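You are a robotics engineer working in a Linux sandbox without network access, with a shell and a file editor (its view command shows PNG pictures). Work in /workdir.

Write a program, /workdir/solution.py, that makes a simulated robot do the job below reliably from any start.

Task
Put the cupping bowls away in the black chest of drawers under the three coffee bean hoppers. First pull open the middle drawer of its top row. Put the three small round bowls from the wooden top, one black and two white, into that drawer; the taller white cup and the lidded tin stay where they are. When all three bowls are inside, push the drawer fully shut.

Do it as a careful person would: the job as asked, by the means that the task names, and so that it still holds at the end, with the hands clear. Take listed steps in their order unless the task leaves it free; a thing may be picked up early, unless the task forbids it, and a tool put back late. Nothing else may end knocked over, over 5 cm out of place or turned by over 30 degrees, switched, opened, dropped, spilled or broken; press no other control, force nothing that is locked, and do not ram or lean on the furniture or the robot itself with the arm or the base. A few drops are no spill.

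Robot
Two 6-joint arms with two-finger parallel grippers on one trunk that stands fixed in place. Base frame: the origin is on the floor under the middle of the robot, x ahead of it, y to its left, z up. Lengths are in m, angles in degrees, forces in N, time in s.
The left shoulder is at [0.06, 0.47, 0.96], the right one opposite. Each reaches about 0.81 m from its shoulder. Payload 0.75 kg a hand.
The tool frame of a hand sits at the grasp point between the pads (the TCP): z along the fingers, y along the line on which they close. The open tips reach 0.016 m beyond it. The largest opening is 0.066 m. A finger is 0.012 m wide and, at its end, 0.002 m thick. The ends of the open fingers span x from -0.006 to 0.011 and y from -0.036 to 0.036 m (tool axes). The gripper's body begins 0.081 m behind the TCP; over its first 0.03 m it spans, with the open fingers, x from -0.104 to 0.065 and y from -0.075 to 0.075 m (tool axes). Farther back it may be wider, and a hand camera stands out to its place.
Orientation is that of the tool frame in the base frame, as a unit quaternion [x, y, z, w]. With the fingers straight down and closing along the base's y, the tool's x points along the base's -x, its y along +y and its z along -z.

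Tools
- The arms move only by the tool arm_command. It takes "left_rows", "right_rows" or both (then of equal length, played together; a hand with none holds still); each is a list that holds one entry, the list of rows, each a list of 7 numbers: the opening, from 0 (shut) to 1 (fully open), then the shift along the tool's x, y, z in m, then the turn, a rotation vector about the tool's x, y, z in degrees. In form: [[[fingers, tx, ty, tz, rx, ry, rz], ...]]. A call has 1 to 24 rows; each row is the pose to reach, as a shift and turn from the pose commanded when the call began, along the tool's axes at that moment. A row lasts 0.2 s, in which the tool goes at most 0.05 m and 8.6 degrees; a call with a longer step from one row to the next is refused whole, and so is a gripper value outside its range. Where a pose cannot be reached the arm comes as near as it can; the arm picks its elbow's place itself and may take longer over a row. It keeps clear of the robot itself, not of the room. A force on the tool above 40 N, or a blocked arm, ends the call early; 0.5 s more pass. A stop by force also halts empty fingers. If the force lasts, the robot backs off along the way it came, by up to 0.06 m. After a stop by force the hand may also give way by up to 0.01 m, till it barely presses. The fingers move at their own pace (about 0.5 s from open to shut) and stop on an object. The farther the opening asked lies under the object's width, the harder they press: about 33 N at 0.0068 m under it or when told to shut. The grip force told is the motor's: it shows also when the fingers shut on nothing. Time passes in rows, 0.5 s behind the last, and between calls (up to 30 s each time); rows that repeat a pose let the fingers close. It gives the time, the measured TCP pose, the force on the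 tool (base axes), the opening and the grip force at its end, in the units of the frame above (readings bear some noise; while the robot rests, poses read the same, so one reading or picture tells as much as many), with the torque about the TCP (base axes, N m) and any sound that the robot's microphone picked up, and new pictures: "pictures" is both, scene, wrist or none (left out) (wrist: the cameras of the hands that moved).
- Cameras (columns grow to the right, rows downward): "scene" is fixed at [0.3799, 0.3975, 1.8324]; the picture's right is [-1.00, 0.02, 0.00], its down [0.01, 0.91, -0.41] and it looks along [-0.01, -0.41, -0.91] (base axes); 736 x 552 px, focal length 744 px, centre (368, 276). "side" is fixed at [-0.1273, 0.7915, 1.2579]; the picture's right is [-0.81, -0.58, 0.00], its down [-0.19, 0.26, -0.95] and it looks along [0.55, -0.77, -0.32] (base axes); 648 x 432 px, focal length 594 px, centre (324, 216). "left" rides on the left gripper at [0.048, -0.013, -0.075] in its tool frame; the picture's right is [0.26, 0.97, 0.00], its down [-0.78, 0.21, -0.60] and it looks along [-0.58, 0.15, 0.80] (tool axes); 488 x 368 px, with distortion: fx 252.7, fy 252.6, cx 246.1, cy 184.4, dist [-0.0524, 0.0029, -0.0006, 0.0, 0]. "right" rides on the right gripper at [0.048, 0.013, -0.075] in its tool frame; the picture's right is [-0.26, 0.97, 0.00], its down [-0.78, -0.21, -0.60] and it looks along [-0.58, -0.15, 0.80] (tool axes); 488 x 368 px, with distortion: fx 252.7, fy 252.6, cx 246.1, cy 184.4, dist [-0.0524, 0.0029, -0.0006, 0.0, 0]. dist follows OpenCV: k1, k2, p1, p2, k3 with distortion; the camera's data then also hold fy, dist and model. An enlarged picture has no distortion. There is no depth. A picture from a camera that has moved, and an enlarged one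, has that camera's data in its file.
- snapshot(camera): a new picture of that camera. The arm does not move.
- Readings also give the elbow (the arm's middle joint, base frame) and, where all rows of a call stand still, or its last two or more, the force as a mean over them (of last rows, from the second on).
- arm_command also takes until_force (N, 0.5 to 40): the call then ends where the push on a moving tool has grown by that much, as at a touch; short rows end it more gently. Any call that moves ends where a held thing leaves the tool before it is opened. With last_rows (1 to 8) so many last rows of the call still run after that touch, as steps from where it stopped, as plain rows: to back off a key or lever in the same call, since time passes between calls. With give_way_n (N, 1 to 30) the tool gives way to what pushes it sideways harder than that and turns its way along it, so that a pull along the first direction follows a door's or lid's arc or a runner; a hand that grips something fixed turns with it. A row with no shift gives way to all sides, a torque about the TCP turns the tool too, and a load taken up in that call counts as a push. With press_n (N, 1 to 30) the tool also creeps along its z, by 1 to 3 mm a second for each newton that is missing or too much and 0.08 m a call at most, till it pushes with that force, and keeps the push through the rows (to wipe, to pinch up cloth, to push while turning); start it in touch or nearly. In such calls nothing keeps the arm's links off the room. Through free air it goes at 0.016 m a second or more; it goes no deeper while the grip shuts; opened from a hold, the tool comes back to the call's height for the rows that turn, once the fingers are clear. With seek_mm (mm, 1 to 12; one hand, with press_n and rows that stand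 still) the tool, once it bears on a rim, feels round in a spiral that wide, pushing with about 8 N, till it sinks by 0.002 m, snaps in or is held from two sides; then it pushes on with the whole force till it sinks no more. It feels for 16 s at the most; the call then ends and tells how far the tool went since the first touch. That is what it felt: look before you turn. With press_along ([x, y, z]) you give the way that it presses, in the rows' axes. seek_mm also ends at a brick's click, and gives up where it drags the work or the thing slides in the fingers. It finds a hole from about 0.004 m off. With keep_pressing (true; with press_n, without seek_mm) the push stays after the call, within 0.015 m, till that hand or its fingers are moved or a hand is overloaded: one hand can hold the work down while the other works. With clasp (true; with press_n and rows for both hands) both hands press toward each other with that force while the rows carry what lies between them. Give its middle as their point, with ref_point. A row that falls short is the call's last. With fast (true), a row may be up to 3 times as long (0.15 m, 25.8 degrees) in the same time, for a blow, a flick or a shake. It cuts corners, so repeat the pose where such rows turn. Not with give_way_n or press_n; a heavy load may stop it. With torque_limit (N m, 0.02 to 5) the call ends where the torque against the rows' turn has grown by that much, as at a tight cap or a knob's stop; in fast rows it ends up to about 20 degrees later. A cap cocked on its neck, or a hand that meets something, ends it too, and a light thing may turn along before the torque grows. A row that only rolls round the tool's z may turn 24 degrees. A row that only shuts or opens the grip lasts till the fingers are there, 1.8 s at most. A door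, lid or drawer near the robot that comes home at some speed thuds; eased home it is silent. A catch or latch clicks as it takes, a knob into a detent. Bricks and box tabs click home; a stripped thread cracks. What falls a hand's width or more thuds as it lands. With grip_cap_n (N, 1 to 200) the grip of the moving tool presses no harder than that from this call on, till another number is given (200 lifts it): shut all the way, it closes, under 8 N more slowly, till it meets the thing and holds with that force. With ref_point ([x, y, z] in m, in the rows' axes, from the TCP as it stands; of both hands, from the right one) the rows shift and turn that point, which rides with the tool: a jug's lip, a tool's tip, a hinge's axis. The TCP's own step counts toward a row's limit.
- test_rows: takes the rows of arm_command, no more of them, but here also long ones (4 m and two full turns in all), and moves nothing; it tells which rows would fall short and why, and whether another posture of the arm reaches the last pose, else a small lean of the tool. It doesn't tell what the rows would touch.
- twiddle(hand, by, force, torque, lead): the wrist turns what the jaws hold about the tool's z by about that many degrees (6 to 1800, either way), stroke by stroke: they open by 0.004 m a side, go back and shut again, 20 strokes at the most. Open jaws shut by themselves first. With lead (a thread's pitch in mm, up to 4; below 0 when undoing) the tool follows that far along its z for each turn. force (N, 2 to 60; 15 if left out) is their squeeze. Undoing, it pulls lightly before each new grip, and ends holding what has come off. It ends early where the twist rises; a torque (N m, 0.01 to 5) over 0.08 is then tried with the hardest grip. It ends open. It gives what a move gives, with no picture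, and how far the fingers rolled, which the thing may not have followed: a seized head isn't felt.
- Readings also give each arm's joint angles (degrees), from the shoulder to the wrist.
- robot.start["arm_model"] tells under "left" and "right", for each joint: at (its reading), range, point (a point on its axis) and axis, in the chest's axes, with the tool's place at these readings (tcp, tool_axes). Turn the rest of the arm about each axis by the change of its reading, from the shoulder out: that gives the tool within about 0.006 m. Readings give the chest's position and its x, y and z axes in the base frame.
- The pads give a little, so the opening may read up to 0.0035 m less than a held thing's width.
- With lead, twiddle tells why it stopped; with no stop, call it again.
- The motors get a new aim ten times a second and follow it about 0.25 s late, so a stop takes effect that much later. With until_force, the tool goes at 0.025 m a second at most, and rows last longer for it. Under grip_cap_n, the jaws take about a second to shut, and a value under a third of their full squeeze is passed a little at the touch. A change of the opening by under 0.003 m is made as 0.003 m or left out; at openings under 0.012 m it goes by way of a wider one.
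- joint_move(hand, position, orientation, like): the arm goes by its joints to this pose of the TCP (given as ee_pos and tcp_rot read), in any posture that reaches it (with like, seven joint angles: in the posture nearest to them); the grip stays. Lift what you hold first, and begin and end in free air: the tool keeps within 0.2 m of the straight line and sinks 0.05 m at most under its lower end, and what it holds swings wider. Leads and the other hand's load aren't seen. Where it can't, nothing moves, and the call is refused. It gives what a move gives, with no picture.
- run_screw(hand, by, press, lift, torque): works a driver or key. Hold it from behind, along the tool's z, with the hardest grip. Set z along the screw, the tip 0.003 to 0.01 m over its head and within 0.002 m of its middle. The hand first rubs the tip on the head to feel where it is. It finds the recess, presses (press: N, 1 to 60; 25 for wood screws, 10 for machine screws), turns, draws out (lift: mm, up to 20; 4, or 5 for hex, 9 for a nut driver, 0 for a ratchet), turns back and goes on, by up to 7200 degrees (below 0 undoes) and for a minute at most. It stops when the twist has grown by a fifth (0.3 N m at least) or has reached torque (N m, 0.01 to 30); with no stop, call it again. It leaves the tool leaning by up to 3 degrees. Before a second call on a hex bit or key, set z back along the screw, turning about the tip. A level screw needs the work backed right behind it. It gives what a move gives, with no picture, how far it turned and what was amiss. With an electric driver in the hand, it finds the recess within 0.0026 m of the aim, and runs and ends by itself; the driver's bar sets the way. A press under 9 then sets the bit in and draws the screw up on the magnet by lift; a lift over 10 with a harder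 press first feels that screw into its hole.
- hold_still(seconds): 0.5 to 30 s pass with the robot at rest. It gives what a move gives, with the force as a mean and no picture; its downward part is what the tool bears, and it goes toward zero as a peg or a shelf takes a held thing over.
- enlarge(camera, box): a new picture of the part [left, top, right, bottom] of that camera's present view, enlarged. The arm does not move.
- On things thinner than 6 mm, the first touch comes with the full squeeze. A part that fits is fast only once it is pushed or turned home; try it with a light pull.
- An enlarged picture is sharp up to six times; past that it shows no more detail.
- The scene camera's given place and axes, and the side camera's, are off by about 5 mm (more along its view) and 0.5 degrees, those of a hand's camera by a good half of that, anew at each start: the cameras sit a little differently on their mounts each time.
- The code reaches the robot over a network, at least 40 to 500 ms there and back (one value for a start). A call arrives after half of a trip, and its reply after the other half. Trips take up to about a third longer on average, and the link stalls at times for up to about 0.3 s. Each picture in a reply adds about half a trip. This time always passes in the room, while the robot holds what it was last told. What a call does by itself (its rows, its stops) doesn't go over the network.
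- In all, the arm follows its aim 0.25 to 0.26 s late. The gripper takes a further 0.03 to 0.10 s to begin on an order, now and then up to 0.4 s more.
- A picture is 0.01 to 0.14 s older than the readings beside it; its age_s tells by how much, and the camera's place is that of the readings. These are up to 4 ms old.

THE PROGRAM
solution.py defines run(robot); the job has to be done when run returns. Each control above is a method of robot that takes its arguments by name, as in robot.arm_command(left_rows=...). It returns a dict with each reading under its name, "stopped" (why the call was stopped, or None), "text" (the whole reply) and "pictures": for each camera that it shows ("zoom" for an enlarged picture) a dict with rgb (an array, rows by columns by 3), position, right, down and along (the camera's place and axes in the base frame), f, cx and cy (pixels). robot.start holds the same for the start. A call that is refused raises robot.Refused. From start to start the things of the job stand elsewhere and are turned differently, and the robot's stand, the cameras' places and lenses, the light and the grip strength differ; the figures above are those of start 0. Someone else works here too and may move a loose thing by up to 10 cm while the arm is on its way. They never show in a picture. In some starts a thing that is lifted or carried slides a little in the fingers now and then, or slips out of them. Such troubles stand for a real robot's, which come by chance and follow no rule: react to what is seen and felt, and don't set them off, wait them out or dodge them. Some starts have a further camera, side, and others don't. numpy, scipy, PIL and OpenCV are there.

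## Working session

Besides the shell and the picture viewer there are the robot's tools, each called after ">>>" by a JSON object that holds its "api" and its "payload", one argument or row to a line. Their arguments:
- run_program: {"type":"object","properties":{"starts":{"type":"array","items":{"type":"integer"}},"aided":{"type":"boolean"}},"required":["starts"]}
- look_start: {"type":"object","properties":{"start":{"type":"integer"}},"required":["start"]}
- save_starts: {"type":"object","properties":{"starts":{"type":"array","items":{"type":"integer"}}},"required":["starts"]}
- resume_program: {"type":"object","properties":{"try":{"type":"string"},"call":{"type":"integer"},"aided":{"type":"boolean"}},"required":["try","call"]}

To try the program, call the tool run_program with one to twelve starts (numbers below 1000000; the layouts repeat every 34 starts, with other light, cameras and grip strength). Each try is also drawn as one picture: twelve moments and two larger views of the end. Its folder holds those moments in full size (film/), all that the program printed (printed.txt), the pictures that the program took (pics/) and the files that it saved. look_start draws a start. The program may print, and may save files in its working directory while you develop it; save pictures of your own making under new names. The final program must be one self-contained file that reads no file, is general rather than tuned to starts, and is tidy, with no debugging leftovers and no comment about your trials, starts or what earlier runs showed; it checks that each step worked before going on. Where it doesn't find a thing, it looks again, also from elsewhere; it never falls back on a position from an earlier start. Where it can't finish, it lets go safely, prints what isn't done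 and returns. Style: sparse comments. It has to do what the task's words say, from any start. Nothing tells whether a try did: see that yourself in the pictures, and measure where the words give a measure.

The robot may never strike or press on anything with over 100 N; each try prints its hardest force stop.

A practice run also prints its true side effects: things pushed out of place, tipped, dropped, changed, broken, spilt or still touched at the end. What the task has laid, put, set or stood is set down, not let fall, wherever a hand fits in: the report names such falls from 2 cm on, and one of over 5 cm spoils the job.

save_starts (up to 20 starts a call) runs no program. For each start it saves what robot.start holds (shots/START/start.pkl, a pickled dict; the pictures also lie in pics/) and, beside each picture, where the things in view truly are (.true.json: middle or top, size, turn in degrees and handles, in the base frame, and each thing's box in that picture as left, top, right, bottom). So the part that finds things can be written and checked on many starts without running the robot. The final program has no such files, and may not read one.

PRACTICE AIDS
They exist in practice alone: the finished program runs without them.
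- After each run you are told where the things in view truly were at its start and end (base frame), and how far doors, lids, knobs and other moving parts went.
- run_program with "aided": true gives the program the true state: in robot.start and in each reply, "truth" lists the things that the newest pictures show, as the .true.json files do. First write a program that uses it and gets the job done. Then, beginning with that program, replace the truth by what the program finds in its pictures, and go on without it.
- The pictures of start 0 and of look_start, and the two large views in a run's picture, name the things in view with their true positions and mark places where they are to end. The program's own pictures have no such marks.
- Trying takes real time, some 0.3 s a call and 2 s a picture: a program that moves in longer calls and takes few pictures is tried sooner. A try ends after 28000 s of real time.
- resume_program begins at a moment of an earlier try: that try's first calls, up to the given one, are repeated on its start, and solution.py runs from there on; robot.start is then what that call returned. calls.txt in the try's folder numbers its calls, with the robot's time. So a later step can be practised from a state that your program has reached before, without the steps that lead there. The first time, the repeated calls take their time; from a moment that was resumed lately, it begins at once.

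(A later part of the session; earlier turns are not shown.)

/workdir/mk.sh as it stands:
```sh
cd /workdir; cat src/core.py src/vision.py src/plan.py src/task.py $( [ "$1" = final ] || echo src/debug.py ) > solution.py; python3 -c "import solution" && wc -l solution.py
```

View /workdir/view/drops.png

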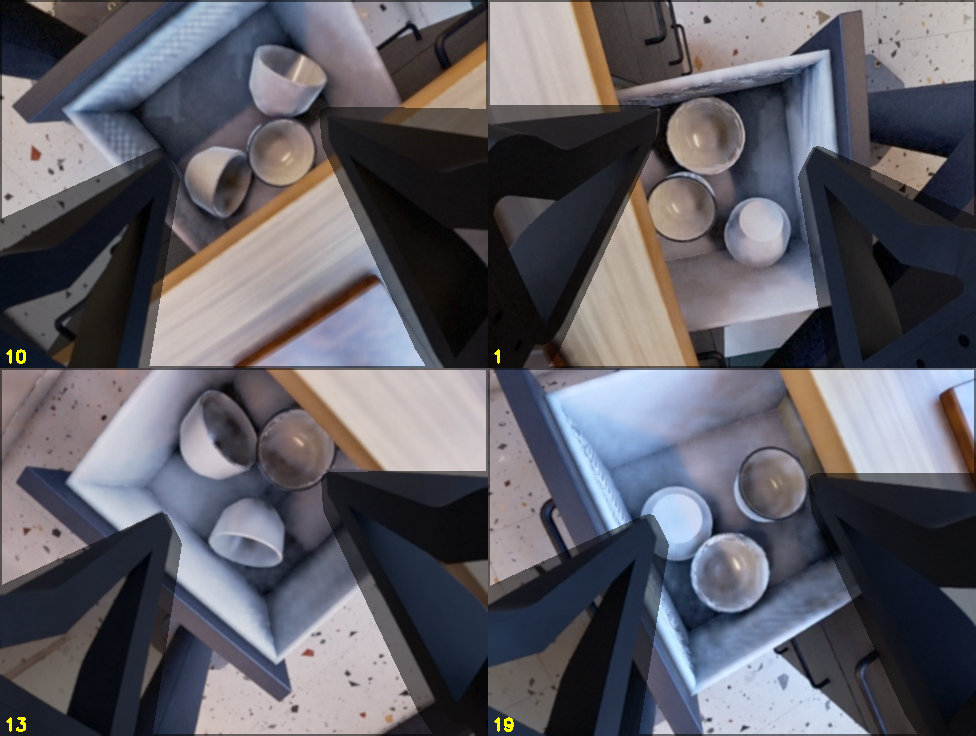

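```bash
cd /workdir; sh mk.sh final; diff solution_021.py.txt solution.py; awk 'length>120' solution.py | wc -l; grep -n -i -E "open\(|pickle|harness|truth|debug|_say" solution.py; python3 -m pyflakes solution.py 2>&1 | head; md5sum solution.py
```

```text
1576 solution.py
640c640
< TILTS = rad(np.arange(-48, 49, 8))
---
> TILTS, LEANS, FAR_LEANS = rad(np.arange(-48, 49, 8)), rad(np.arange(-14, 15, 7)), rad(np.arange(0, 36, 7))
767a768
>     p = p - side * 0.025 * np.maximum(lean - LEANS[-1], 0)[..., None] * R[..., 1]
772,774c773,778
< def pick_choices(arm, room, at, side, tilts=TILTS):
<     """The best way to the rim for each tilt; the room must not hold this bowl."""
<     tilt, yaw, lean = np.meshgrid(tilts, rad(np.arange(0, 360, 9)), rad([-14, -7, 0, 7, 14]), indexing="ij")
---
> def pick_choices(arm, room, at, side, tilts=TILTS, far=False):
>     """The best way to the rim for each tilt; the room must not hold this bowl.
> 
>     For a far bowl the hand may lean so much that the bowl tips toward it as the jaws shut."""
>     leans, enough, care = (FAR_LEANS, 0.012, 0.15) if far else (LEANS, 0.024, 1.0)
>     tilt, yaw, lean = np.meshgrid(tilts, rad(np.arange(0, 360, 9)), leans, indexing="ij")
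782c786
<     worth = np.minimum(gap, 0.024) + 0.05 * gap - 0.08 * lean ** 2 - 0.004 * tilt ** 2 - jumps(q)
---
>     worth = np.minimum(gap, enough) + 0.05 * gap - care * (0.08 * lean ** 2 + 0.004 * tilt ** 2) - jumps(q)
1111c1115
<         self.main = self.belief = self.fixed = self.source = None
---
>         self.main = self.belief = self.fixed = self.refuge = None
1290c1294
<         ease = max(np.searchsorted(way * u, way * u[-1] - 0.015), first + 1)
---
>         ease = max(np.searchsorted(way * u, way * u[-1] - 0.03), first + 1)
1368,1369c1372,1373
<     def picks(self, limb, room, at):
<         return {side: pick_choices(limb, room, at, side) for side in (1, -1)}
---
>     def picks(self, limb, room, at, far=False):
>         return {side: pick_choices(limb, room, at, side, far=far) for side in (1, -1)}
1402,1403c1406,1409
<         if gap < 0.008 and self.relay(stow_plan(main, self.room(main), self.stowed, to_come, self.rng, half=half), gap):
<             return False
---
>         if gap < 0.008:
>             ideal = stow_plan(main, self.room(main), self.stowed, to_come, self.rng, half=half)
>             if self.relay(ideal, max(gap, 0.001)) or gap < 0.002 and self.relay(ideal, -0.001, far=True):
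>                 return False
1410c1416
<     def relay(self, ideal, to_beat):
---
>     def relay(self, ideal, to_beat, far=False):
1418c1424,1425
<                 choices[hand] = [sum(self.picks(limb, room, place).values(), []) for place in places]
---
>                 choices[hand] = [sum(self.picks(limb, room, place, far and place is at).values(), [])
>                                  for place in places]
1421c1428
<             if worth > max(to_beat, 0.001):
---
>             if worth > to_beat:
1427c1434
<                 self.take(limb, k, detail[0], detail[3])
---
>                 self.take(limb, k, detail[0], detail[3], (places[to], detail) if far else None)
1432c1439,1440
<     def take(self, limb, k, side, tilt):
---
>     def take(self, limb, k, side, tilt, refuge=None):
>         """Pinches the rim and lifts. A far bowl can't be put back level, so it comes with a place of refuge."""
1434c1442
<         pick, = pick_choices(limb, self.room(limb, without=k), at, side, np.array([tilt]))
---
>         pick, = pick_choices(limb, self.room(limb, without=k), at, side, np.array([tilt]), far=bool(refuge))
1455c1463,1464
<         limb.grip, limb.way_out, self.source = Grip(side, tilt), None, (self.bowls.pop(k), pick.detail)
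---
>         del self.bowls[k]
>         limb.grip, limb.way_out, self.refuge = Grip(side, tilt), None, refuge or (at, pick.detail)
1521c1530
<                 self.set_down(limb, *self.source)
---
>                 self.set_down(limb, *self.refuge)
0
python3.13: No module named pyflakes
c16e5dbde7e72485261ac490e273e970  solution.py
```

>>> {"api": "run_program", "payload": {
  "starts": [2993,2994,2997,3001,3004,3006,3008,3012,3014,3018,3019,3023]
}}

```text
start 2993: the program ran to its end; ended at 427 s after 193 calls; force stops 0; side effects: none; picture: runs/027_start2993/film.png
truly, at the start (base frame, m): top spare lid drawer middle [0.522, 0.501, 0.754], slid to 0.0 (shut 0.0, open 0.218); cupping bowl middle [0.687, 0.241, 0.93], turned -109.0 degrees; cupping bowl middle [0.545, 0.374, 0.93], turned 135.0 degrees; cupping bowl middle [0.725, 0.371, 0.93], turned 135.0 degrees; kenya bean bin lever middle [0.482, 0.572, 1.166], turned to -0.0 degrees (shut 0.0, open 50.0); decaf bean bin lever middle [0.63, 0.424, 1.166], turned to -0.0 degrees (shut 0.0, open 50.0); brazil bean bin lever middle [0.333, 0.721, 1.166], turned to -0.0 degrees (shut 0.0, open 50.0); kenya bean bin hopper lid middle [0.471, 0.641, 1.466], turned to -0.0 degrees (shut 0.0, open 100.0); bean cup middle [0.311, 0.778, 0.955], turned 135.0 degrees
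truly, at the end (base frame, m): top spare lid drawer middle [0.522, 0.501, 0.754], slid to -0.0 (shut 0.0, open 0.218); cupping bowl middle [0.491, 0.551, 0.726], turned 57.0 degrees; cupping bowl middle [0.591, 0.581, 0.726], turned -164.0 degrees; cupping bowl middle [0.559, 0.47, 0.726], turned 37.0 degrees; kenya bean bin lever middle [0.482, 0.572, 1.166], turned to -0.0 degrees (shut 0.0, open 50.0); brazil bean bin lever middle [0.333, 0.721, 1.166], turned to -0.0 degrees (shut 0.0, open 50.0); bean cup middle [0.311, 0.778, 0.955], turned 135.0 degrees; decaf bean bin lever middle [0.63, 0.424, 1.166], turned to -0.0 degrees (shut 0.0, open 50.0); kenya bean bin hopper lid middle [0.471, 0.641, 1.466], turned to -0.0 degrees (shut 0.0, open 100.0); top napkin drawer middle [0.31, 0.713, 0.754], slid to 0.0 (shut 0.0, open 0.218)
truly, parts that move: top spare lid drawer slides from 0 (shut) to 218 (open) mm: 0 at the start, 0 to 218.4 on the way, -0 at the end; kenya bean bin lever turns from 0 (shut) to 50 (open) degrees: -0 at the start, -0 to -0 on the way, -0 at the end; decaf bean bin lever turns from 0 (shut) to 50 (open) degrees: -0 at the start, -0 to -0 on the way, -0 at the end; brazil bean bin lever turns from 0 (shut) to 50 (open) degrees: -0 at the start, -0 to -0 on the way, -0 at the end; kenya bean bin hopper lid turns from 0 (shut) to 100 (open) degrees: -0 at the start, -0 to -0 on the way, -0 at the end; top napkin drawer slides from 0 (shut) to 218 (open) mm: 0 at the start, 0 to 0 on the way, 0 at the end; decaf bean bin hopper lid turns from 0 (shut) to 100 (open) degrees: -0 at the start, -0 to -0 on the way, -0 at the end; top sachet drawer slides from 0 (shut) to 218 (open) mm: 0 at the start, 0 to 0 on the way, 0 at the end
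Trying again: the bowl is no longer where it was seen
Trying again: the bowl has slid toward the fingertips
Done: the three bowls are in the drawer and it is shut.

start 2994: the program ran to its end; ended at 365 s after 146 calls; force stops 0; side effects: none; picture: runs/027_start2994/film.png
truly, at the start (base frame, m): top spare lid drawer middle [0.642, -0.451, 0.754], slid to 0.0 (shut 0.0, open 0.218); cupping bowl middle [0.344, -0.633, 0.93], turned 25.0 degrees; cupping bowl middle [0.479, -0.511, 0.93], turned 45.0 degrees; cupping bowl middle [0.397, -0.786, 0.93], turned 165.0 degrees; decaf bean bin lever middle [0.565, -0.559, 1.166], turned to -0.0 degrees (shut 0.0, open 50.0); kenya bean bin lever middle [0.713, -0.411, 1.166], turned to -0.0 degrees (shut 0.0, open 50.0); locker door nine middle [0.724, 0.439, 1.208], turned to 0.0 degrees (shut 0.0, open 95.0); locker door thirteen middle [0.724, 0.439, 0.982], turned to 0.0 degrees (shut 0.0, open 95.0); refill tin lid middle [0.571, -0.744, 1.025], turned -135.0 degrees; refill tin middle [0.571, -0.744, 0.955], turned -135.0 degrees; decaf bean bin hopper lid middle [0.634, -0.549, 1.466], turned to -0.0 degrees (shut 0.0, open 100.0); locker door five middle [0.724, 0.439, 1.432], turned to 0.0 degrees (shut 0.0, open 95.0); top sachet drawer middle [0.43, -0.663, 0.754], slid to 0.0 (shut 0.0, open 0.218)
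truly, at the end (base frame, m): top spare lid drawer middle [0.642, -0.451, 0.754], slid to -0.0 (shut 0.0, open 0.218); cupping bowl middle [0.605, -0.489, 0.726], turned -32.0 degrees; cupping bowl middle [0.701, -0.514, 0.726], turned 57.0 degrees; cupping bowl middle [0.692, -0.414, 0.726], turned -13.0 degrees; decaf bean bin lever middle [0.565, -0.559, 1.166], turned to -0.0 degrees (shut 0.0, open 50.0); refill tin lid middle [0.571, -0.744, 1.025], turned -135.0 degrees
truly, parts that move: top spare lid drawer slides from 0 (shut) to 218 (open) mm: 0 at the start, 0 to 218.4 on the way, -0 at the end; decaf bean bin lever turns from 0 (shut) to 50 (open) degrees: -0 at the start, -0 to -0 on the way, -0 at the end; kenya bean bin lever turns from 0 (shut) to 50 (open) degrees: -0 at the start, -0 to -0 on the way, -0 at the end; locker door nine turns from 0 (shut) to 95 (open) degrees: 0 at the start, 0 to 0 on the way, 0 at the end; locker door thirteen turns from 0 (shut) to 95 (open) degrees: 0 at the start, 0 to 0 on the way, 0 at the end; decaf bean bin hopper lid turns from 0 (shut) to 100 (open) degrees: -0 at the start, -0 to -0 on the way, -0 at the end; locker door five turns from 0 (shut) to 95 (open) degrees: 0 at the start, 0 to 0 on the way, 0 at the end; top sachet drawer slides from 0 (shut) to 218 (open) mm: 0 at the start, 0 to 0 on the way, 0 at the end
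Trying again: the bowl is no longer where it was seen
Done: the three bowls are in the drawer and it is shut.

start 2997: the program ran to its end; ended at 412 s after 167 calls; force stops 0; side effects: none; picture: runs/027_start2997/film.png
truly, at the start (base frame, m): top spare lid drawer middle [0.642, -0.169, 0.754], slid to 0.0 (shut 0.0, open 0.218); cupping bowl middle [0.347, -0.452, 0.93], turned 135.0 degrees; cupping bowl middle [0.501, -0.369, 0.93], turned 115.0 degrees; cupping bowl middle [0.439, -0.527, 0.93], turned 47.0 degrees; decaf bean bin lever middle [0.565, -0.277, 1.166], turned to -0.0 degrees (shut 0.0, open 50.0); refill tin lid middle [0.552, -0.581, 1.025], turned -135.0 degrees; refill tin middle [0.552, -0.581, 0.955], turned -135.0 degrees; top sachet drawer middle [0.43, -0.381, 0.754], slid to 0.0 (shut 0.0, open 0.218); kenya bean bin lever middle [0.713, -0.128, 1.166], turned to -0.0 degrees (shut 0.0, open 50.0); decaf bean bin hopper lid middle [0.634, -0.266, 1.466], turned to -0.0 degrees (shut 0.0, open 100.0); locker door thirteen middle [0.724, 0.722, 0.982], turned to 0.0 degrees (shut 0.0, open 95.0)
truly, at the end (base frame, m): top spare lid drawer middle [0.642, -0.169, 0.754], slid to -0.0 (shut 0.0, open 0.218); cupping bowl middle [0.61, -0.207, 0.726], turned -87.0 degrees; cupping bowl middle [0.708, -0.247, 0.726], turned 111.0 degrees; cupping bowl middle [0.693, -0.137, 0.726], turned -176.0 degrees; refill tin lid middle [0.552, -0.581, 1.025], turned -135.0 degrees; refill tin middle [0.552, -0.581, 0.955], turned -135.0 degrees; decaf bean bin lever middle [0.565, -0.277, 1.166], turned to -0.0 degrees (shut 0.0, open 50.0); top sachet drawer middle [0.43, -0.381, 0.754], slid to 0.0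 (shut 0.0, open 0.218)
truly, parts that move: top spare lid drawer slides from 0 (shut) to 218 (open) mm: 0 at the start, 0 to 218.4 on the way, -0 at the end; decaf bean bin lever turns from 0 (shut) to 50 (open) degrees: -0 at the start, -0 to -0 on the way, -0 at the end; top sachet drawer slides from 0 (shut) to 218 (open) mm: 0 at the start, 0 to 0 on the way, 0 at the end; kenya bean bin lever turns from 0 (shut) to 50 (open) degrees: -0 at the start, -0 to -0 on the way, -0 at the end; decaf bean bin hopper lid turns from 0 (shut) to 100 (open) degrees: -0 at the start, -0 to -0 on the way, -0 at the end; locker door thirteen turns from 0 (shut) to 95 (open) degrees: 0 at the start, 0 to 0 on the way, 0 at the end; brazil bean bin lever turns from 0 (shut) to 50 (open) degrees: -0 at the start, -0 to -0 on the way, -0 at the end; second spare lid drawer slides from 0 (shut) to 218 (open) mm: 0 at the start, 0 to 0 on the way, 0 at the end
Trying again: the bowl is no longer where it was seen
Done: the three bowls are in the drawer and it is shut.

start 3001: the program ran to its end; ended at 298 s after 141 calls; force stops 0; side effects: none; picture: runs/027_start3001/film.png
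truly, at the start (base frame, m): top spare lid drawer middle [0.642, -0.239, 0.754], slid to 0.0 (shut 0.0, open 0.218); cupping bowl middle [0.392, -0.51, 0.93], turned 177.0 degrees; cupping bowl middle [0.465, -0.313, 0.93], turned 45.0 degrees; cupping bowl middle [0.466, -0.637, 0.93], turned 171.0 degrees; decaf bean bin lever middle [0.565, -0.347, 1.166], turned to -0.0 degrees (shut 0.0, open 50.0); refill tin lid middle [0.556, -0.547, 1.025], turned -135.0 degrees; refill tin middle [0.556, -0.547, 0.955], turned -135.0 degrees; decaf bean bin hopper lid middle [0.634, -0.337, 1.466], turned to -0.0 degrees (shut 0.0, open 100.0)
truly, at the end (base frame, m): top spare lid drawer middle [0.642, -0.239, 0.754], slid to -0.0 (shut 0.0, open 0.218); cupping bowl middle [0.595, -0.272, 0.726], turned -3.0 degrees; cupping bowl middle [0.706, -0.3, 0.726], turned 76.0 degrees; cupping bowl middle [0.685, -0.198, 0.726], turned -85.0 degrees; refill tin lid middle [0.556, -0.547, 1.025], turned -135.0 degrees; decaf bean bin lever middle [0.565, -0.347, 1.166], turned to -0.0 degrees (shut 0.0, open 50.0); refill tin middle [0.556, -0.547, 0.955], turned -135.0 degrees; top sachet drawer middle [0.43, -0.451, 0.754], slid to 0.0 (shut 0.0, open 0.218)
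truly, parts that move: top spare lid drawer slides from 0 (shut) to 218 (open) mm: 0 at the start, 0 to 218.4 on the way, -0 at the end; decaf bean bin lever turns from 0 (shut) to 50 (open) degrees: -0 at the start, -0 to -0 on the way, -0 at the end; decaf bean bin hopper lid turns from 0 (shut) to 100 (open) degrees: -0 at the start, -0 to -0 on the way, -0 at the end; top sachet drawer slides from 0 (shut) to 218 (open) mm: 0 at the start, 0 to 0 on the way, 0 at the end; kenya bean bin lever turns from 0 (shut) to 50 (open) degrees: -0 at the start, -0 to -0 on the way, -0 at the end; brazil bean bin lever turns from 0 (shut) to 50 (open) degrees: -0 at the start, -0 to -0 on the way, -0 at the end; second spare lid drawer slides from 0 (shut) to 218 (open) mm: 0 at the start, 0 to 0 on the way, 0 at the end; top napkin drawer slides from 0 (shut) to 218 (open) mm: 0 at the start, 0 to 0 on the way, 0 at the end
Done: the three bowls are in the drawer and it is shut.

start 3004: the program ran to its end; ended at 294 s after 126 calls; force stops 0; side effects: none; picture: runs/027_start3004/film.png
truly, at the start (base frame, m): top spare lid drawer middle [0.501, -0.522, 0.754], slid to 0.0 (shut 0.0, open 0.218); cupping bowl middle [0.158, -0.75, 0.93], turned -109.0 degrees; cupping bowl middle [0.258, -0.674, 0.93], turned -41.0 degrees; cupping bowl middle [0.24, -0.856, 0.93], turned 45.0 degrees; locker door nine middle [0.582, 0.369, 1.208], turned to 0.0 degrees (shut 0.0, open 95.0); decaf bean bin lever middle [0.423, -0.63, 1.166], turned to -0.0 degrees (shut 0.0, open 50.0); locker door thirteen middle [0.582, 0.369, 0.982], turned to 0.0 degrees (shut 0.0, open 95.0); kenya bean bin lever middle [0.572, -0.482, 1.166], turned to -0.0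 degrees (shut 0.0, open 50.0); locker door five middle [0.582, 0.369, 1.432], turned to 0.0 degrees (shut 0.0, open 95.0); locker door ten middle [0.724, 0.227, 1.208], turned to 0.0 degrees (shut 0.0, open 95.0); locker door seventeen middle [0.582, 0.369, 0.758], turned to 0.0 degrees (shut 0.0, open 95.0); locker door fourteen middle [0.724, 0.227, 0.982], turned to 0.0 degrees (shut 0.0, open 95.0); decaf bean bin hopper lid middle [0.492, -0.62, 1.466], turned to -0.0 degrees (shut 0.0, open 100.0)
truly, at the end (base frame, m): top spare lid drawer middle [0.501, -0.522, 0.754], slid to -0.0 (shut 0.0, open 0.218); cupping bowl middle [0.541, -0.478, 0.726], turned -30.0 degrees; cupping bowl middle [0.586, -0.583, 0.726], turned 40.0 degrees; cupping bowl middle [0.466, -0.557, 0.726], turned -118.0 degrees; decaf bean bin lever middle [0.423, -0.63, 1.166], turned to -0.0 degrees (shut 0.0, open 50.0); kenya bean bin lever middle [0.572, -0.482, 1.166], turned to -0.0 degrees (shut 0.0, open 50.0); locker door nine middle [0.582, 0.369, 1.208], turned to 0.0 degrees (shut 0.0, open 95.0); locker door thirteen middle [0.582, 0.369, 0.982], turned to 0.0 degrees (shut 0.0, open 95.0); decaf bean bin hopper lid middle [0.492, -0.62, 1.466], turned to -0.0 degrees (shut 0.0, open 100.0)
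truly, parts that move: top spare lid drawer slides from 0 (shut) to 218 (open) mm: 0 at the start, 0 to 209.8 on the way, -0 at the end; locker door nine turns from 0 (shut) to 95 (open) degrees: 0 at the start, 0 to 0 on the way, 0 at the end; decaf bean bin lever turns from 0 (shut) to 50 (open) degrees: -0 at the start, -0 to -0 on the way, -0 at the end; locker door thirteen turns from 0 (shut) to 95 (open) degrees: 0 at the start, 0 to 0 on the way, 0 at the end; kenya bean bin lever turns from 0 (shut) to 50 (open) degrees: -0 at the start, -0 to -0 on the way, -0 at the end; locker door five turns from 0 (shut) to 95 (open) degrees: 0 at the start, 0 to 0 on the way, 0 at the end; locker door ten turns from 0 (shut) to 95 (open) degrees: 0 at the start, 0 to 0 on the way, 0 at the end; locker door seventeen turns from 0 (shut) to 95 (open) degrees: 0 at the start, 0 to 0 on the way, 0 at the end
Done: the three bowls are in the drawer and it is shut.

start 3006: the program ran to its end; ended at 350 s after 154 calls; force stops 0; side effects: none; picture: runs/027_start3006/film.png
truly, at the start (base frame, m): top spare lid drawer middle [0.642, -0.169, 0.754], slid to 0.0 (shut 0.0, open 0.218); cupping bowl middle [0.316, -0.428, 0.93], turned 153.0 degrees; cupping bowl middle [0.459, -0.337, 0.93], turned -45.0 degrees; cupping bowl middle [0.433, -0.504, 0.93], turned 45.0 degrees; decaf bean bin lever middle [0.565, -0.277, 1.166], turned to -0.0 degrees (shut 0.0, open 50.0); refill tin lid middle [0.528, -0.557, 1.025], turned -135.0 degrees; refill tin middle [0.528, -0.557, 0.955], turned -135.0 degrees; top sachet drawer middle [0.43, -0.381, 0.754], slid to 0.0 (shut 0.0, open 0.218); locker door nine middle [0.724, 0.722, 1.208], turned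 to 0.0 degrees (shut 0.0, open 95.0); locker door thirteen middle [0.724, 0.722, 0.982], turned to 0.0 degrees (shut 0.0, open 95.0)
truly, at the end (base frame, m): top spare lid drawer middle [0.642, -0.169, 0.754], slid to -0.0 (shut 0.0, open 0.218); cupping bowl middle [0.688, -0.135, 0.726], turned 143.0 degrees; cupping bowl middle [0.724, -0.239, 0.726], turned -23.0 degrees; cupping bowl middle [0.606, -0.21, 0.726], turned 174.0 degrees; refill tin lid middle [0.528, -0.557, 1.025], turned -135.0 degrees; refill tin middle [0.528, -0.557, 0.955], turned -135.0 degrees; decaf bean bin lever middle [0.565, -0.277, 1.166], turned to -0.0 degrees (shut 0.0, open 50.0); top sachet drawer middle [0.43, -0.381, 0.754], slid to 0.0 (shut 0.0, open 0.218)
truly, parts that move: top spare lid drawer slides from 0 (shut) to 218 (open) mm: 0 at the start, 0 to 218.4 on the way, -0 at the end; decaf bean bin lever turns from 0 (shut) to 50 (open) degrees: -0 at the start, -0 to -0 on the way, -0 at the end; top sachet drawer slides from 0 (shut) to 218 (open) mm: 0 at the start, 0 to 0 on the way, 0 at the end; locker door nine turns from 0 (shut) to 95 (open) degrees: 0 at the start, 0 to 0 on the way, 0 at the end; locker door thirteen turns from 0 (shut) to 95 (open) degrees: 0 at the start, 0 to 0 on the way, 0 at the end; kenya bean bin lever turns from 0 (shut) to 50 (open) degrees: -0 at the start, -0 to -0 on the way, -0 at the end; brazil bean bin lever turns from 0 (shut) to 50 (open) degrees: -0 at the start, -0 to -0 on the way, -0 at the end; decaf bean bin hopper lid turns from 0 (shut) to 100 (open) degrees: -0 at the start, -0 to -0 on the way, -0 at the end
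Done: the three bowls are in the drawer and it is shut.

start 3008: the program ran to its end; ended at 322 s after 135 calls; force stops 0; side effects: none; picture: runs/027_start3008/film.png
truly, at the start (base frame, m): top spare lid drawer middle [0.642, -0.381, 0.754], slid to 0.0 (shut 0.0, open 0.218); cupping bowl middle [0.308, -0.59, 0.93], turned -60.0 degrees; cupping bowl middle [0.455, -0.559, 0.93], turned 59.0 degrees; cupping bowl middle [0.434, -0.717, 0.93], turned 45.0 degrees; decaf bean bin lever middle [0.565, -0.489, 1.166], turned to -0.0 degrees (shut 0.0, open 50.0); locker door nine middle [0.724, 0.51, 1.208], turned to 0.0 degrees (shut 0.0, open 95.0); kenya bean bin lever middle [0.713, -0.34, 1.166], turned to -0.0 degrees (shut 0.0, open 50.0)
truly, at the end (base frame, m): top spare lid drawer middle [0.642, -0.381, 0.754], slid to -0.0 (shut 0.0, open 0.218); cupping bowl middle [0.61, -0.417, 0.726], turned -129.0 degrees; cupping bowl middle [0.715, -0.456, 0.726], turned 68.0 degrees; cupping bowl middle [0.68, -0.342, 0.726], turned -164.0 degrees; decaf bean bin lever middle [0.565, -0.489, 1.166], turned to -0.0 degrees (shut 0.0, open 50.0); refill tin lid middle [0.53, -0.77, 1.025], turned -135.0 degrees; top sachet drawer middle [0.43, -0.593, 0.754], slid to 0.0 (shut 0.0, open 0.218)
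truly, parts that move: top spare lid drawer slides from 0 (shut) to 218 (open) mm: 0 at the start, 0 to 218.4 on the way, -0 at the end; decaf bean bin lever turns from 0 (shut) to 50 (open) degrees: -0 at the start, -0 to -0 on the way, -0 at the end; locker door nine turns from 0 (shut) to 95 (open) degrees: 0 at the start, 0 to 0 on the way, 0 at the end; kenya bean bin lever turns from 0 (shut) to 50 (open) degrees: -0 at the start, -0 to -0 on the way, -0 at the end; top sachet drawer slides from 0 (shut) to 218 (open) mm: 0 at the start, 0 to 0 on the way, 0 at the end; brazil bean bin lever turns from 0 (shut) to 50 (open) degrees: -0 at the start, -0 to -0 on the way, -0 at the end; decaf bean bin hopper lid turns from 0 (shut) to 100 (open) degrees: -0 at the start, -0 to -0 on the way, -0 at the end; second spare lid drawer slides from 0 (shut) to 218 (open) mm: 0 at the start, 0 to 0 on the way, 0 at the end
Done: the three bowls are in the drawer and it is shut.

start 3012: the program ran to its end; ended at 325 s after 139 calls; force stops 0; side effects: none; picture: runs/027_start3012/film.png
truly, at the start (base frame, m): top spare lid drawer middle [0.642, -0.381, 0.754], slid to 0.0 (shut 0.0, open 0.218); cupping bowl middle [0.403, -0.503, 0.93], turned 88.0 degrees; cupping bowl middle [0.518, -0.401, 0.93], turned 45.0 degrees; cupping bowl middle [0.515, -0.581, 0.93], turned 45.0 degrees; decaf bean bin lever middle [0.565, -0.489, 1.166], turned to -0.0 degrees (shut 0.0, open 50.0); refill tin lid middle [0.61, -0.634, 1.025], turned -135.0 degrees; refill tin middle [0.61, -0.634, 0.955], turned -135.0 degrees; locker door nine middle [0.724, 0.51, 1.208], turned to 0.0 degrees (shut 0.0, open 95.0); kenya bean bin lever middle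 [0.713, -0.34, 1.166], turned to -0.0 degrees (shut 0.0, open 50.0); locker door thirteen middle [0.724, 0.51, 0.982], turned to 0.0 degrees (shut 0.0, open 95.0); top sachet drawer middle [0.43, -0.593, 0.754], slid to 0.0 (shut 0.0, open 0.218); decaf bean bin hopper lid middle [0.634, -0.478, 1.466], turned to -0.0 degrees (shut 0.0, open 100.0)
truly, at the end (base frame, m): top spare lid drawer middle [0.642, -0.381, 0.754], slid to -0.0 (shut 0.0, open 0.218); cupping bowl middle [0.614, -0.418, 0.726], turned 11.0 degrees; cupping bowl middle [0.719, -0.47, 0.726], turned 50.0 degrees; cupping bowl middle [0.706, -0.35, 0.726], turned 66.0 degrees; decaf bean bin lever middle [0.565, -0.489, 1.166], turned to -0.0 degrees (shut 0.0, open 50.0); refill tin lid middle [0.61, -0.634, 1.025], turned -135.0 degrees; top sachet drawer middle [0.43, -0.593, 0.754], slid to 0.0 (shut 0.0, open 0.218); refill tin middle [0.61, -0.634, 0.955], turned -135.0 degrees
truly, parts that move: top spare lid drawer slides from 0 (shut) to 218 (open) mm: 0 at the start, 0 to 218.4 on the way, -0 at the end; decaf bean bin lever turns from 0 (shut) to 50 (open) degrees: -0 at the start, -0 to -0 on the way, -0 at the end; locker door nine turns from 0 (shut) to 95 (open) degrees: 0 at the start, 0 to 0 on the way, 0 at the end; kenya bean bin lever turns from 0 (shut) to 50 (open) degrees: -0 at the start, -0 to -0 on the way, -0 at the end; locker door thirteen turns from 0 (shut) to 95 (open) degrees: 0 at the start, 0 to 0 on the way, 0 at the end; top sachet drawer slides from 0 (shut) to 218 (open) mm: 0 at the start, 0 to 0 on the way, 0 at the end; decaf bean bin hopper lid turns from 0 (shut) to 100 (open) degrees: -0 at the start, -0 to -0 on the way, -0 at the end; brazil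 bean bin lever turns from 0 (shut) to 50 (open) degrees: -0 at the start, -0 to -0 on the way, -0 at the end
Done: the three bowls are in the drawer and it is shut.

start 3014: the program ran to its end; ended at 360 s after 154 calls; force stops 0; side effects: none; picture: runs/027_start3014/film.png
truly, at the start (base frame, m): top spare lid drawer middle [0.501, -0.522, 0.754], slid to 0.0 (shut 0.0, open 0.218); cupping bowl middle [0.209, -0.788, 0.93], turned 95.0 degrees; cupping bowl middle [0.258, -0.657, 0.93], turned 135.0 degrees; cupping bowl middle [0.299, -0.878, 0.93], turned 132.0 degrees; decaf bean bin lever middle [0.424, -0.63, 1.166], turned to -0.0 degrees (shut 0.0, open 50.0); kenya bean bin lever middle [0.572, -0.482, 1.166], turned to -0.0 degrees (shut 0.0, open 50.0); locker door nine middle [0.582, 0.369, 1.208], turned to 0.0 degrees (shut 0.0, open 95.0); locker door thirteen middle [0.582, 0.369, 0.982], turned to 0.0 degrees (shut 0.0, open 95.0); locker door five middle [0.582, 0.369, 1.432], turned to 0.0 degrees (shut 0.0, open 95.0); brazil bean bin lever middle [0.721, -0.333, 1.166], turned to -0.0 degrees (shut 0.0, open 50.0); decaf bean bin hopper lid middle [0.493, -0.62, 1.466], turned to -0.0 degrees (shut 0.0, open 100.0); locker door ten middle [0.724, 0.227, 1.208], turned to 0.0 degrees (shut 0.0, open 95.0); kenya bean bin hopper lid middle [0.641, -0.471, 1.466], turned to -0.0 degrees (shut 0.0, open 100.0); locker door seventeen middle [0.582, 0.369, 0.758], turned to 0.0 degrees (shut 0.0, open 95.0); locker door fourteen middle [0.724, 0.227, 0.982], turned to 0.0 degrees (shut 0.0, open 95.0)
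truly, at the end (base frame, m): top spare lid drawer middle [0.501, -0.522, 0.754], slid to -0.0 (shut 0.0, open 0.218); cupping bowl middle [0.545, -0.489, 0.726], turned -104.0 degrees; cupping bowl middle [0.553, -0.588, 0.726], turned 63.0 degrees; cupping bowl middle [0.466, -0.56, 0.726], turned -1.0 degrees; decaf bean bin lever middle [0.424, -0.63, 1.166], turned to -0.0 degrees (shut 0.0, open 50.0); kenya bean bin lever middle [0.572, -0.482, 1.166], turned to -0.0 degrees (shut 0.0, open 50.0); locker door nine middle [0.582, 0.369, 1.208], turned to 0.0 degrees (shut 0.0, open 95.0); locker door thirteen middle [0.582, 0.369, 0.982], turned to 0.0 degrees (shut 0.0, open 95.0); decaf bean bin hopper lid middle [0.493, -0.62, 1.466], turned to -0.0 degrees (shut 0.0, open 100.0)
truly, parts that move: top spare lid drawer slides from 0 (shut) to 218 (open) mm: 0 at the start, 0 to 197.1 on the way, -0 at the end; decaf bean bin lever turns from 0 (shut) to 50 (open) degrees: -0 at the start, -0 to -0 on the way, -0 at the end; kenya bean bin lever turns from 0 (shut) to 50 (open) degrees: -0 at the start, -0 to -0 on the way, -0 at the end; locker door nine turns from 0 (shut) to 95 (open) degrees: 0 at the start, 0 to 0 on the way, 0 at the end; locker door thirteen turns from 0 (shut) to 95 (open) degrees: 0 at the start, 0 to 0 on the way, 0 at the end; locker door five turns from 0 (shut) to 95 (open) degrees: 0 at the start, 0 to 0 on the way, 0 at the end; brazil bean bin lever turns from 0 (shut) to 50 (open) degrees: -0 at the start, -0 to -0 on the way, -0 at the end; decaf bean bin hopper lid turns from 0 (shut) to 100 (open) degrees: -0 at the start, -0 to -0 on the way, -0 at the end
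Done: the three bowls are in the drawer and it is shut.

start 3018: the program ran to its end; ended at 308 s after 131 calls; force stops 0; side effects: none; picture: runs/027_start3018/film.png
truly, at the start (base frame, m): top spare lid drawer middle [0.571, -0.593, 0.754], slid to 0.0 (shut 0.0, open 0.218); cupping bowl middle [0.247, -0.817, 0.93], turned 6.0 degrees; cupping bowl middle [0.386, -0.741, 0.93], turned -27.0 degrees; cupping bowl middle [0.31, -0.928, 0.93], turned 45.0 degrees; locker door nine middle [0.653, 0.298, 1.208], turned to 0.0 degrees (shut 0.0, open 95.0); locker door thirteen middle [0.653, 0.298, 0.982], turned to 0.0 degrees (shut 0.0, open 95.0); kenya bean bin lever middle [0.643, -0.552, 1.166], turned to -0.0 degrees (shut 0.0, open 50.0); decaf bean bin lever middle [0.494, -0.701, 1.166], turned to -0.0 degrees (shut 0.0, open 50.0); locker door five middle [0.653, 0.298, 1.432], turned to 0.0 degrees (shut 0.0, open 95.0)
truly, at the end (base frame, m): top spare lid drawer middle [0.571, -0.593, 0.754], slid to -0.0 (shut 0.0, open 0.218); cupping bowl middle [0.525, -0.637, 0.726], turned -168.0 degrees; cupping bowl middle [0.634, -0.659, 0.726], turned -67.0 degrees; cupping bowl middle [0.617, -0.556, 0.726], turned -153.0 degrees; decaf bean bin lever middle [0.494, -0.701, 1.166], turned to -0.0 degrees (shut 0.0, open 50.0); kenya bean bin lever middle [0.643, -0.552, 1.166], turned to -0.0 degrees (shut 0.0, open 50.0); locker door nine middle [0.653, 0.298, 1.208], turned to 0.0 degrees (shut 0.0, open 95.0)
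truly, parts that move: top spare lid drawer slides from 0 (shut) to 218 (open) mm: 0 at the start, 0 to 218.4 on the way, -0 at the end; locker door nine turns from 0 (shut) to 95 (open) degrees: 0 at the start, 0 to 0 on the way, 0 at the end; locker door thirteen turns from 0 (shut) to 95 (open) degrees: 0 at the start, 0 to 0 on the way, 0 at the end; kenya bean bin lever turns from 0 (shut) to 50 (open) degrees: -0 at the start, -0 to -0 on the way, -0 at the end; decaf bean bin lever turns from 0 (shut) to 50 (open) degrees: -0 at the start, -0 to -0 on the way, -0 at the end; locker door five turns from 0 (shut) to 95 (open) degrees: 0 at the start, 0 to 0 on the way, 0 at the end; brazil bean bin lever turns from 0 (shut) to 50 (open) degrees: -0 at the start, -0 to -0 on the way, -0 at the end; decaf bean bin hopper lid turns from 0 (shut) to 100 (open) degrees: -0 at the start, -0 to -0 on the way, -0 at the end
Done: the three bowls are in the drawer and it is shut.

start 3019: the program ran to its end; ended at 793 s after 249 calls; force stops 0; side effects: none; picture: runs/027_start3019/film.png
truly, at the start (base frame, m): top spare lid drawer middle [0.623, 0.285, 0.754], slid to 0.0 (shut 0.0, open 0.218); cupping bowl middle [0.57, 0.06, 0.93], turned 90.0 degrees; cupping bowl middle [0.55, 0.18, 0.93], turned 90.0 degrees; cupping bowl middle [0.653, -0.066, 0.93], turned 46.0 degrees; decaf bean bin lever middle [0.645, 0.154, 1.166], turned to -0.0 degrees (shut 0.0, open 50.0); kenya bean bin lever middle [0.645, 0.364, 1.166], turned to -0.0 degrees (shut 0.0, open 50.0)
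truly, at the end (base frame, m): top spare lid drawer middle [0.405, 0.285, 0.754], slid to 0.2183 (shut 0.0, open 0.218); cupping bowl middle [0.401, 0.34, 0.726], turned -124.0 degrees; inside of the top spare lid drawer top [0.46, 0.285, 0.696], turned -90.0 degrees; cupping bowl middle [0.5, 0.293, 0.726], turned 140.0 degrees; cupping bowl middle [0.653, -0.066, 0.93], turned 46.0 degrees; brazil bean bin lever middle [0.645, 0.574, 1.166], turned to -0.0 degrees (shut 0.0, open 50.0); kenya bean bin lever middle [0.645, 0.364, 1.166], turned to -0.0 degrees (shut 0.0, open 50.0)
truly, parts that move: top spare lid drawer slides from 0 (shut) to 218 (open) mm: 0 at the start, 0 to 218.4 on the way, 218.3 at the end; decaf bean bin lever turns from 0 (shut) to 50 (open) degrees: -0 at the start, -0 to -0 on the way, -0 at the end; kenya bean bin lever turns from 0 (shut) to 50 (open) degrees: -0 at the start, -0 to -0 on the way, -0 at the end; brazil bean bin lever turns from 0 (shut) to 50 (open) degrees: -0 at the start, -0 to -0 on the way, -0 at the end; decaf bean bin hopper lid turns from 0 (shut) to 100 (open) degrees: -0 at the start, -0 to -0 on the way, -0 at the end; kenya bean bin hopper lid turns from 0 (shut) to 100 (open) degrees: -0 at the start, -0 to -0 on the way, -0 at the end; top sachet drawer slides from 0 (shut) to 218 (open) mm: 0 at the start, 0 to 0 on the way, 0 at the end; second spare lid drawer slides from 0 (shut) to 218 (open) mm: 0 at the start, 0 to 0 on the way, 0 at the end
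Trying again: the bowl is no longer where it was seen
Trying again: the bowl is no longer where it was seen
Trying again: the bowl is no longer where it was seen
Trying again: the bowl is no longer where it was seen
Trying again: the bowl is no longer where it was seen
Trying again: the bowl is no longer where it was seen
Trying again: the bowl is no longer where it was seen
Trying again: the bowl is no longer where it was seen
Trying again: the bowl is no longer where it was seen
Trying again: the bowl is no longer where it was seen
Trying again: the bowl is no longer where it was seen
Trying again: the bowl is no longer where it was seen
Trying again: the bowl is no longer where it was seen
Trying again: the bowl is no longer where it was seen
Not done: the bowl is no longer where it was seen. 2 of 3 bowls are in the drawer, which stands 0.217 m open.

start 3023: the program ran to its end; ended at 330 s after 137 calls; force stops 0; side effects: none; picture: runs/027_start3023/film.png
truly, at the start (base frame, m): top spare lid drawer middle [0.642, -0.31, 0.754], slid to 0.0 (shut 0.0, open 0.218); cupping bowl middle [0.395, -0.459, 0.93], turned 116.0 degrees; cupping bowl middle [0.493, -0.356, 0.93], turned 45.0 degrees; cupping bowl middle [0.489, -0.536, 0.93], turned 45.0 degrees; decaf bean bin lever middle [0.565, -0.418, 1.166], turned to -0.0 degrees (shut 0.0, open 50.0); refill tin lid middle [0.585, -0.589, 1.025], turned -135.0 degrees; refill tin middle [0.585, -0.589, 0.955], turned -135.0 degrees; kenya bean bin lever middle [0.713, -0.269, 1.166], turned to -0.0 degrees (shut 0.0, open 50.0); top sachet drawer middle [0.43, -0.522, 0.754], slid to 0.0 (shut 0.0, open 0.218); decaf bean bin hopper lid middle [0.634, -0.408, 1.466], turned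 to -0.0 degrees (shut 0.0, open 100.0); locker door nine middle [0.724, 0.581, 1.208], turned to 0.0 degrees (shut 0.0, open 95.0)
truly, at the end (base frame, m): top spare lid drawer middle [0.642, -0.31, 0.754], slid to -0.0 (shut 0.0, open 0.218); cupping bowl middle [0.602, -0.348, 0.726], turned -54.0 degrees; cupping bowl middle [0.707, -0.369, 0.726], turned 58.0 degrees; cupping bowl middle [0.675, -0.268, 0.726], turned 112.0 degrees; decaf bean bin lever middle [0.565, -0.418, 1.166], turned to -0.0 degrees (shut 0.0, open 50.0); refill tin lid middle [0.585, -0.589, 1.025], turned -135.0 degrees; refill tin middle [0.585, -0.589, 0.955], turned -135.0 degrees; top sachet drawer middle [0.43, -0.522, 0.754], slid to 0.0 (shut 0.0, open 0.218)
truly, parts that move: top spare lid drawer slides from 0 (shut) to 218 (open) mm: 0 at the start, 0 to 218.4 on the way, -0 at the end; decaf bean bin lever turns from 0 (shut) to 50 (open) degrees: -0 at the start, -0 to -0 on the way, -0 at the end; kenya bean bin lever turns from 0 (shut) to 50 (open) degrees: -0 at the start, -0 to -0 on the way, -0 at the end; top sachet drawer slides from 0 (shut) to 218 (open) mm: 0 at the start, 0 to 0 on the way, 0 at the end; decaf bean bin hopper lid turns from 0 (shut) to 100 (open) degrees: -0 at the start, -0 to -0 on the way, -0 at the end; locker door nine turns from 0 (shut) to 95 (open) degrees: 0 at the start, 0 to 0 on the way, 0 at the end; brazil bean bin lever turns from 0 (shut) to 50 (open) degrees: -0 at the start, -0 to -0 on the way, -0 at the end; second spare lid drawer slides from 0 (shut) to 218 (open) mm: 0 at the start, 0 to 0 on the way, 0 at the end
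Done: the three bowls are in the drawer and it is shut.
```

```bash
cd /workdir; ls runs/027_start3019/pics | tail -32 | grep png | tr '\n' ' '; ls runs/027_start3019/pics/*.png | wc -l; python3 - <<'EOF'
import glob,cv2,numpy as np
F=sorted(glob.glob('/workdir/runs/027_start3019/pics/*.png'))
sel=F[-8:]
ims=[]
for f in sel:
    im=cv2.imread(f);im=cv2.resize(im,(400,300));cv2.putText(im,f.split('/')[-1],(4,290),0,.5,(0,255,255),2);ims.append(im)
cv2.imwrite('/workdir/view/f3019.png',np.vstack([np.hstack(ims[:4]),np.hstack(ims[4:])]))
EOF
```

```text
247_right.png 249_scene.png 251_left.png 253_scene.png 255_right.png 257_right.png 259_scene.png 261_left.png 263_scene.png 265_right.png 267_right.png 269_scene.png 271_left.png 273_scene.png 275_right.png 277_right.png 101
```

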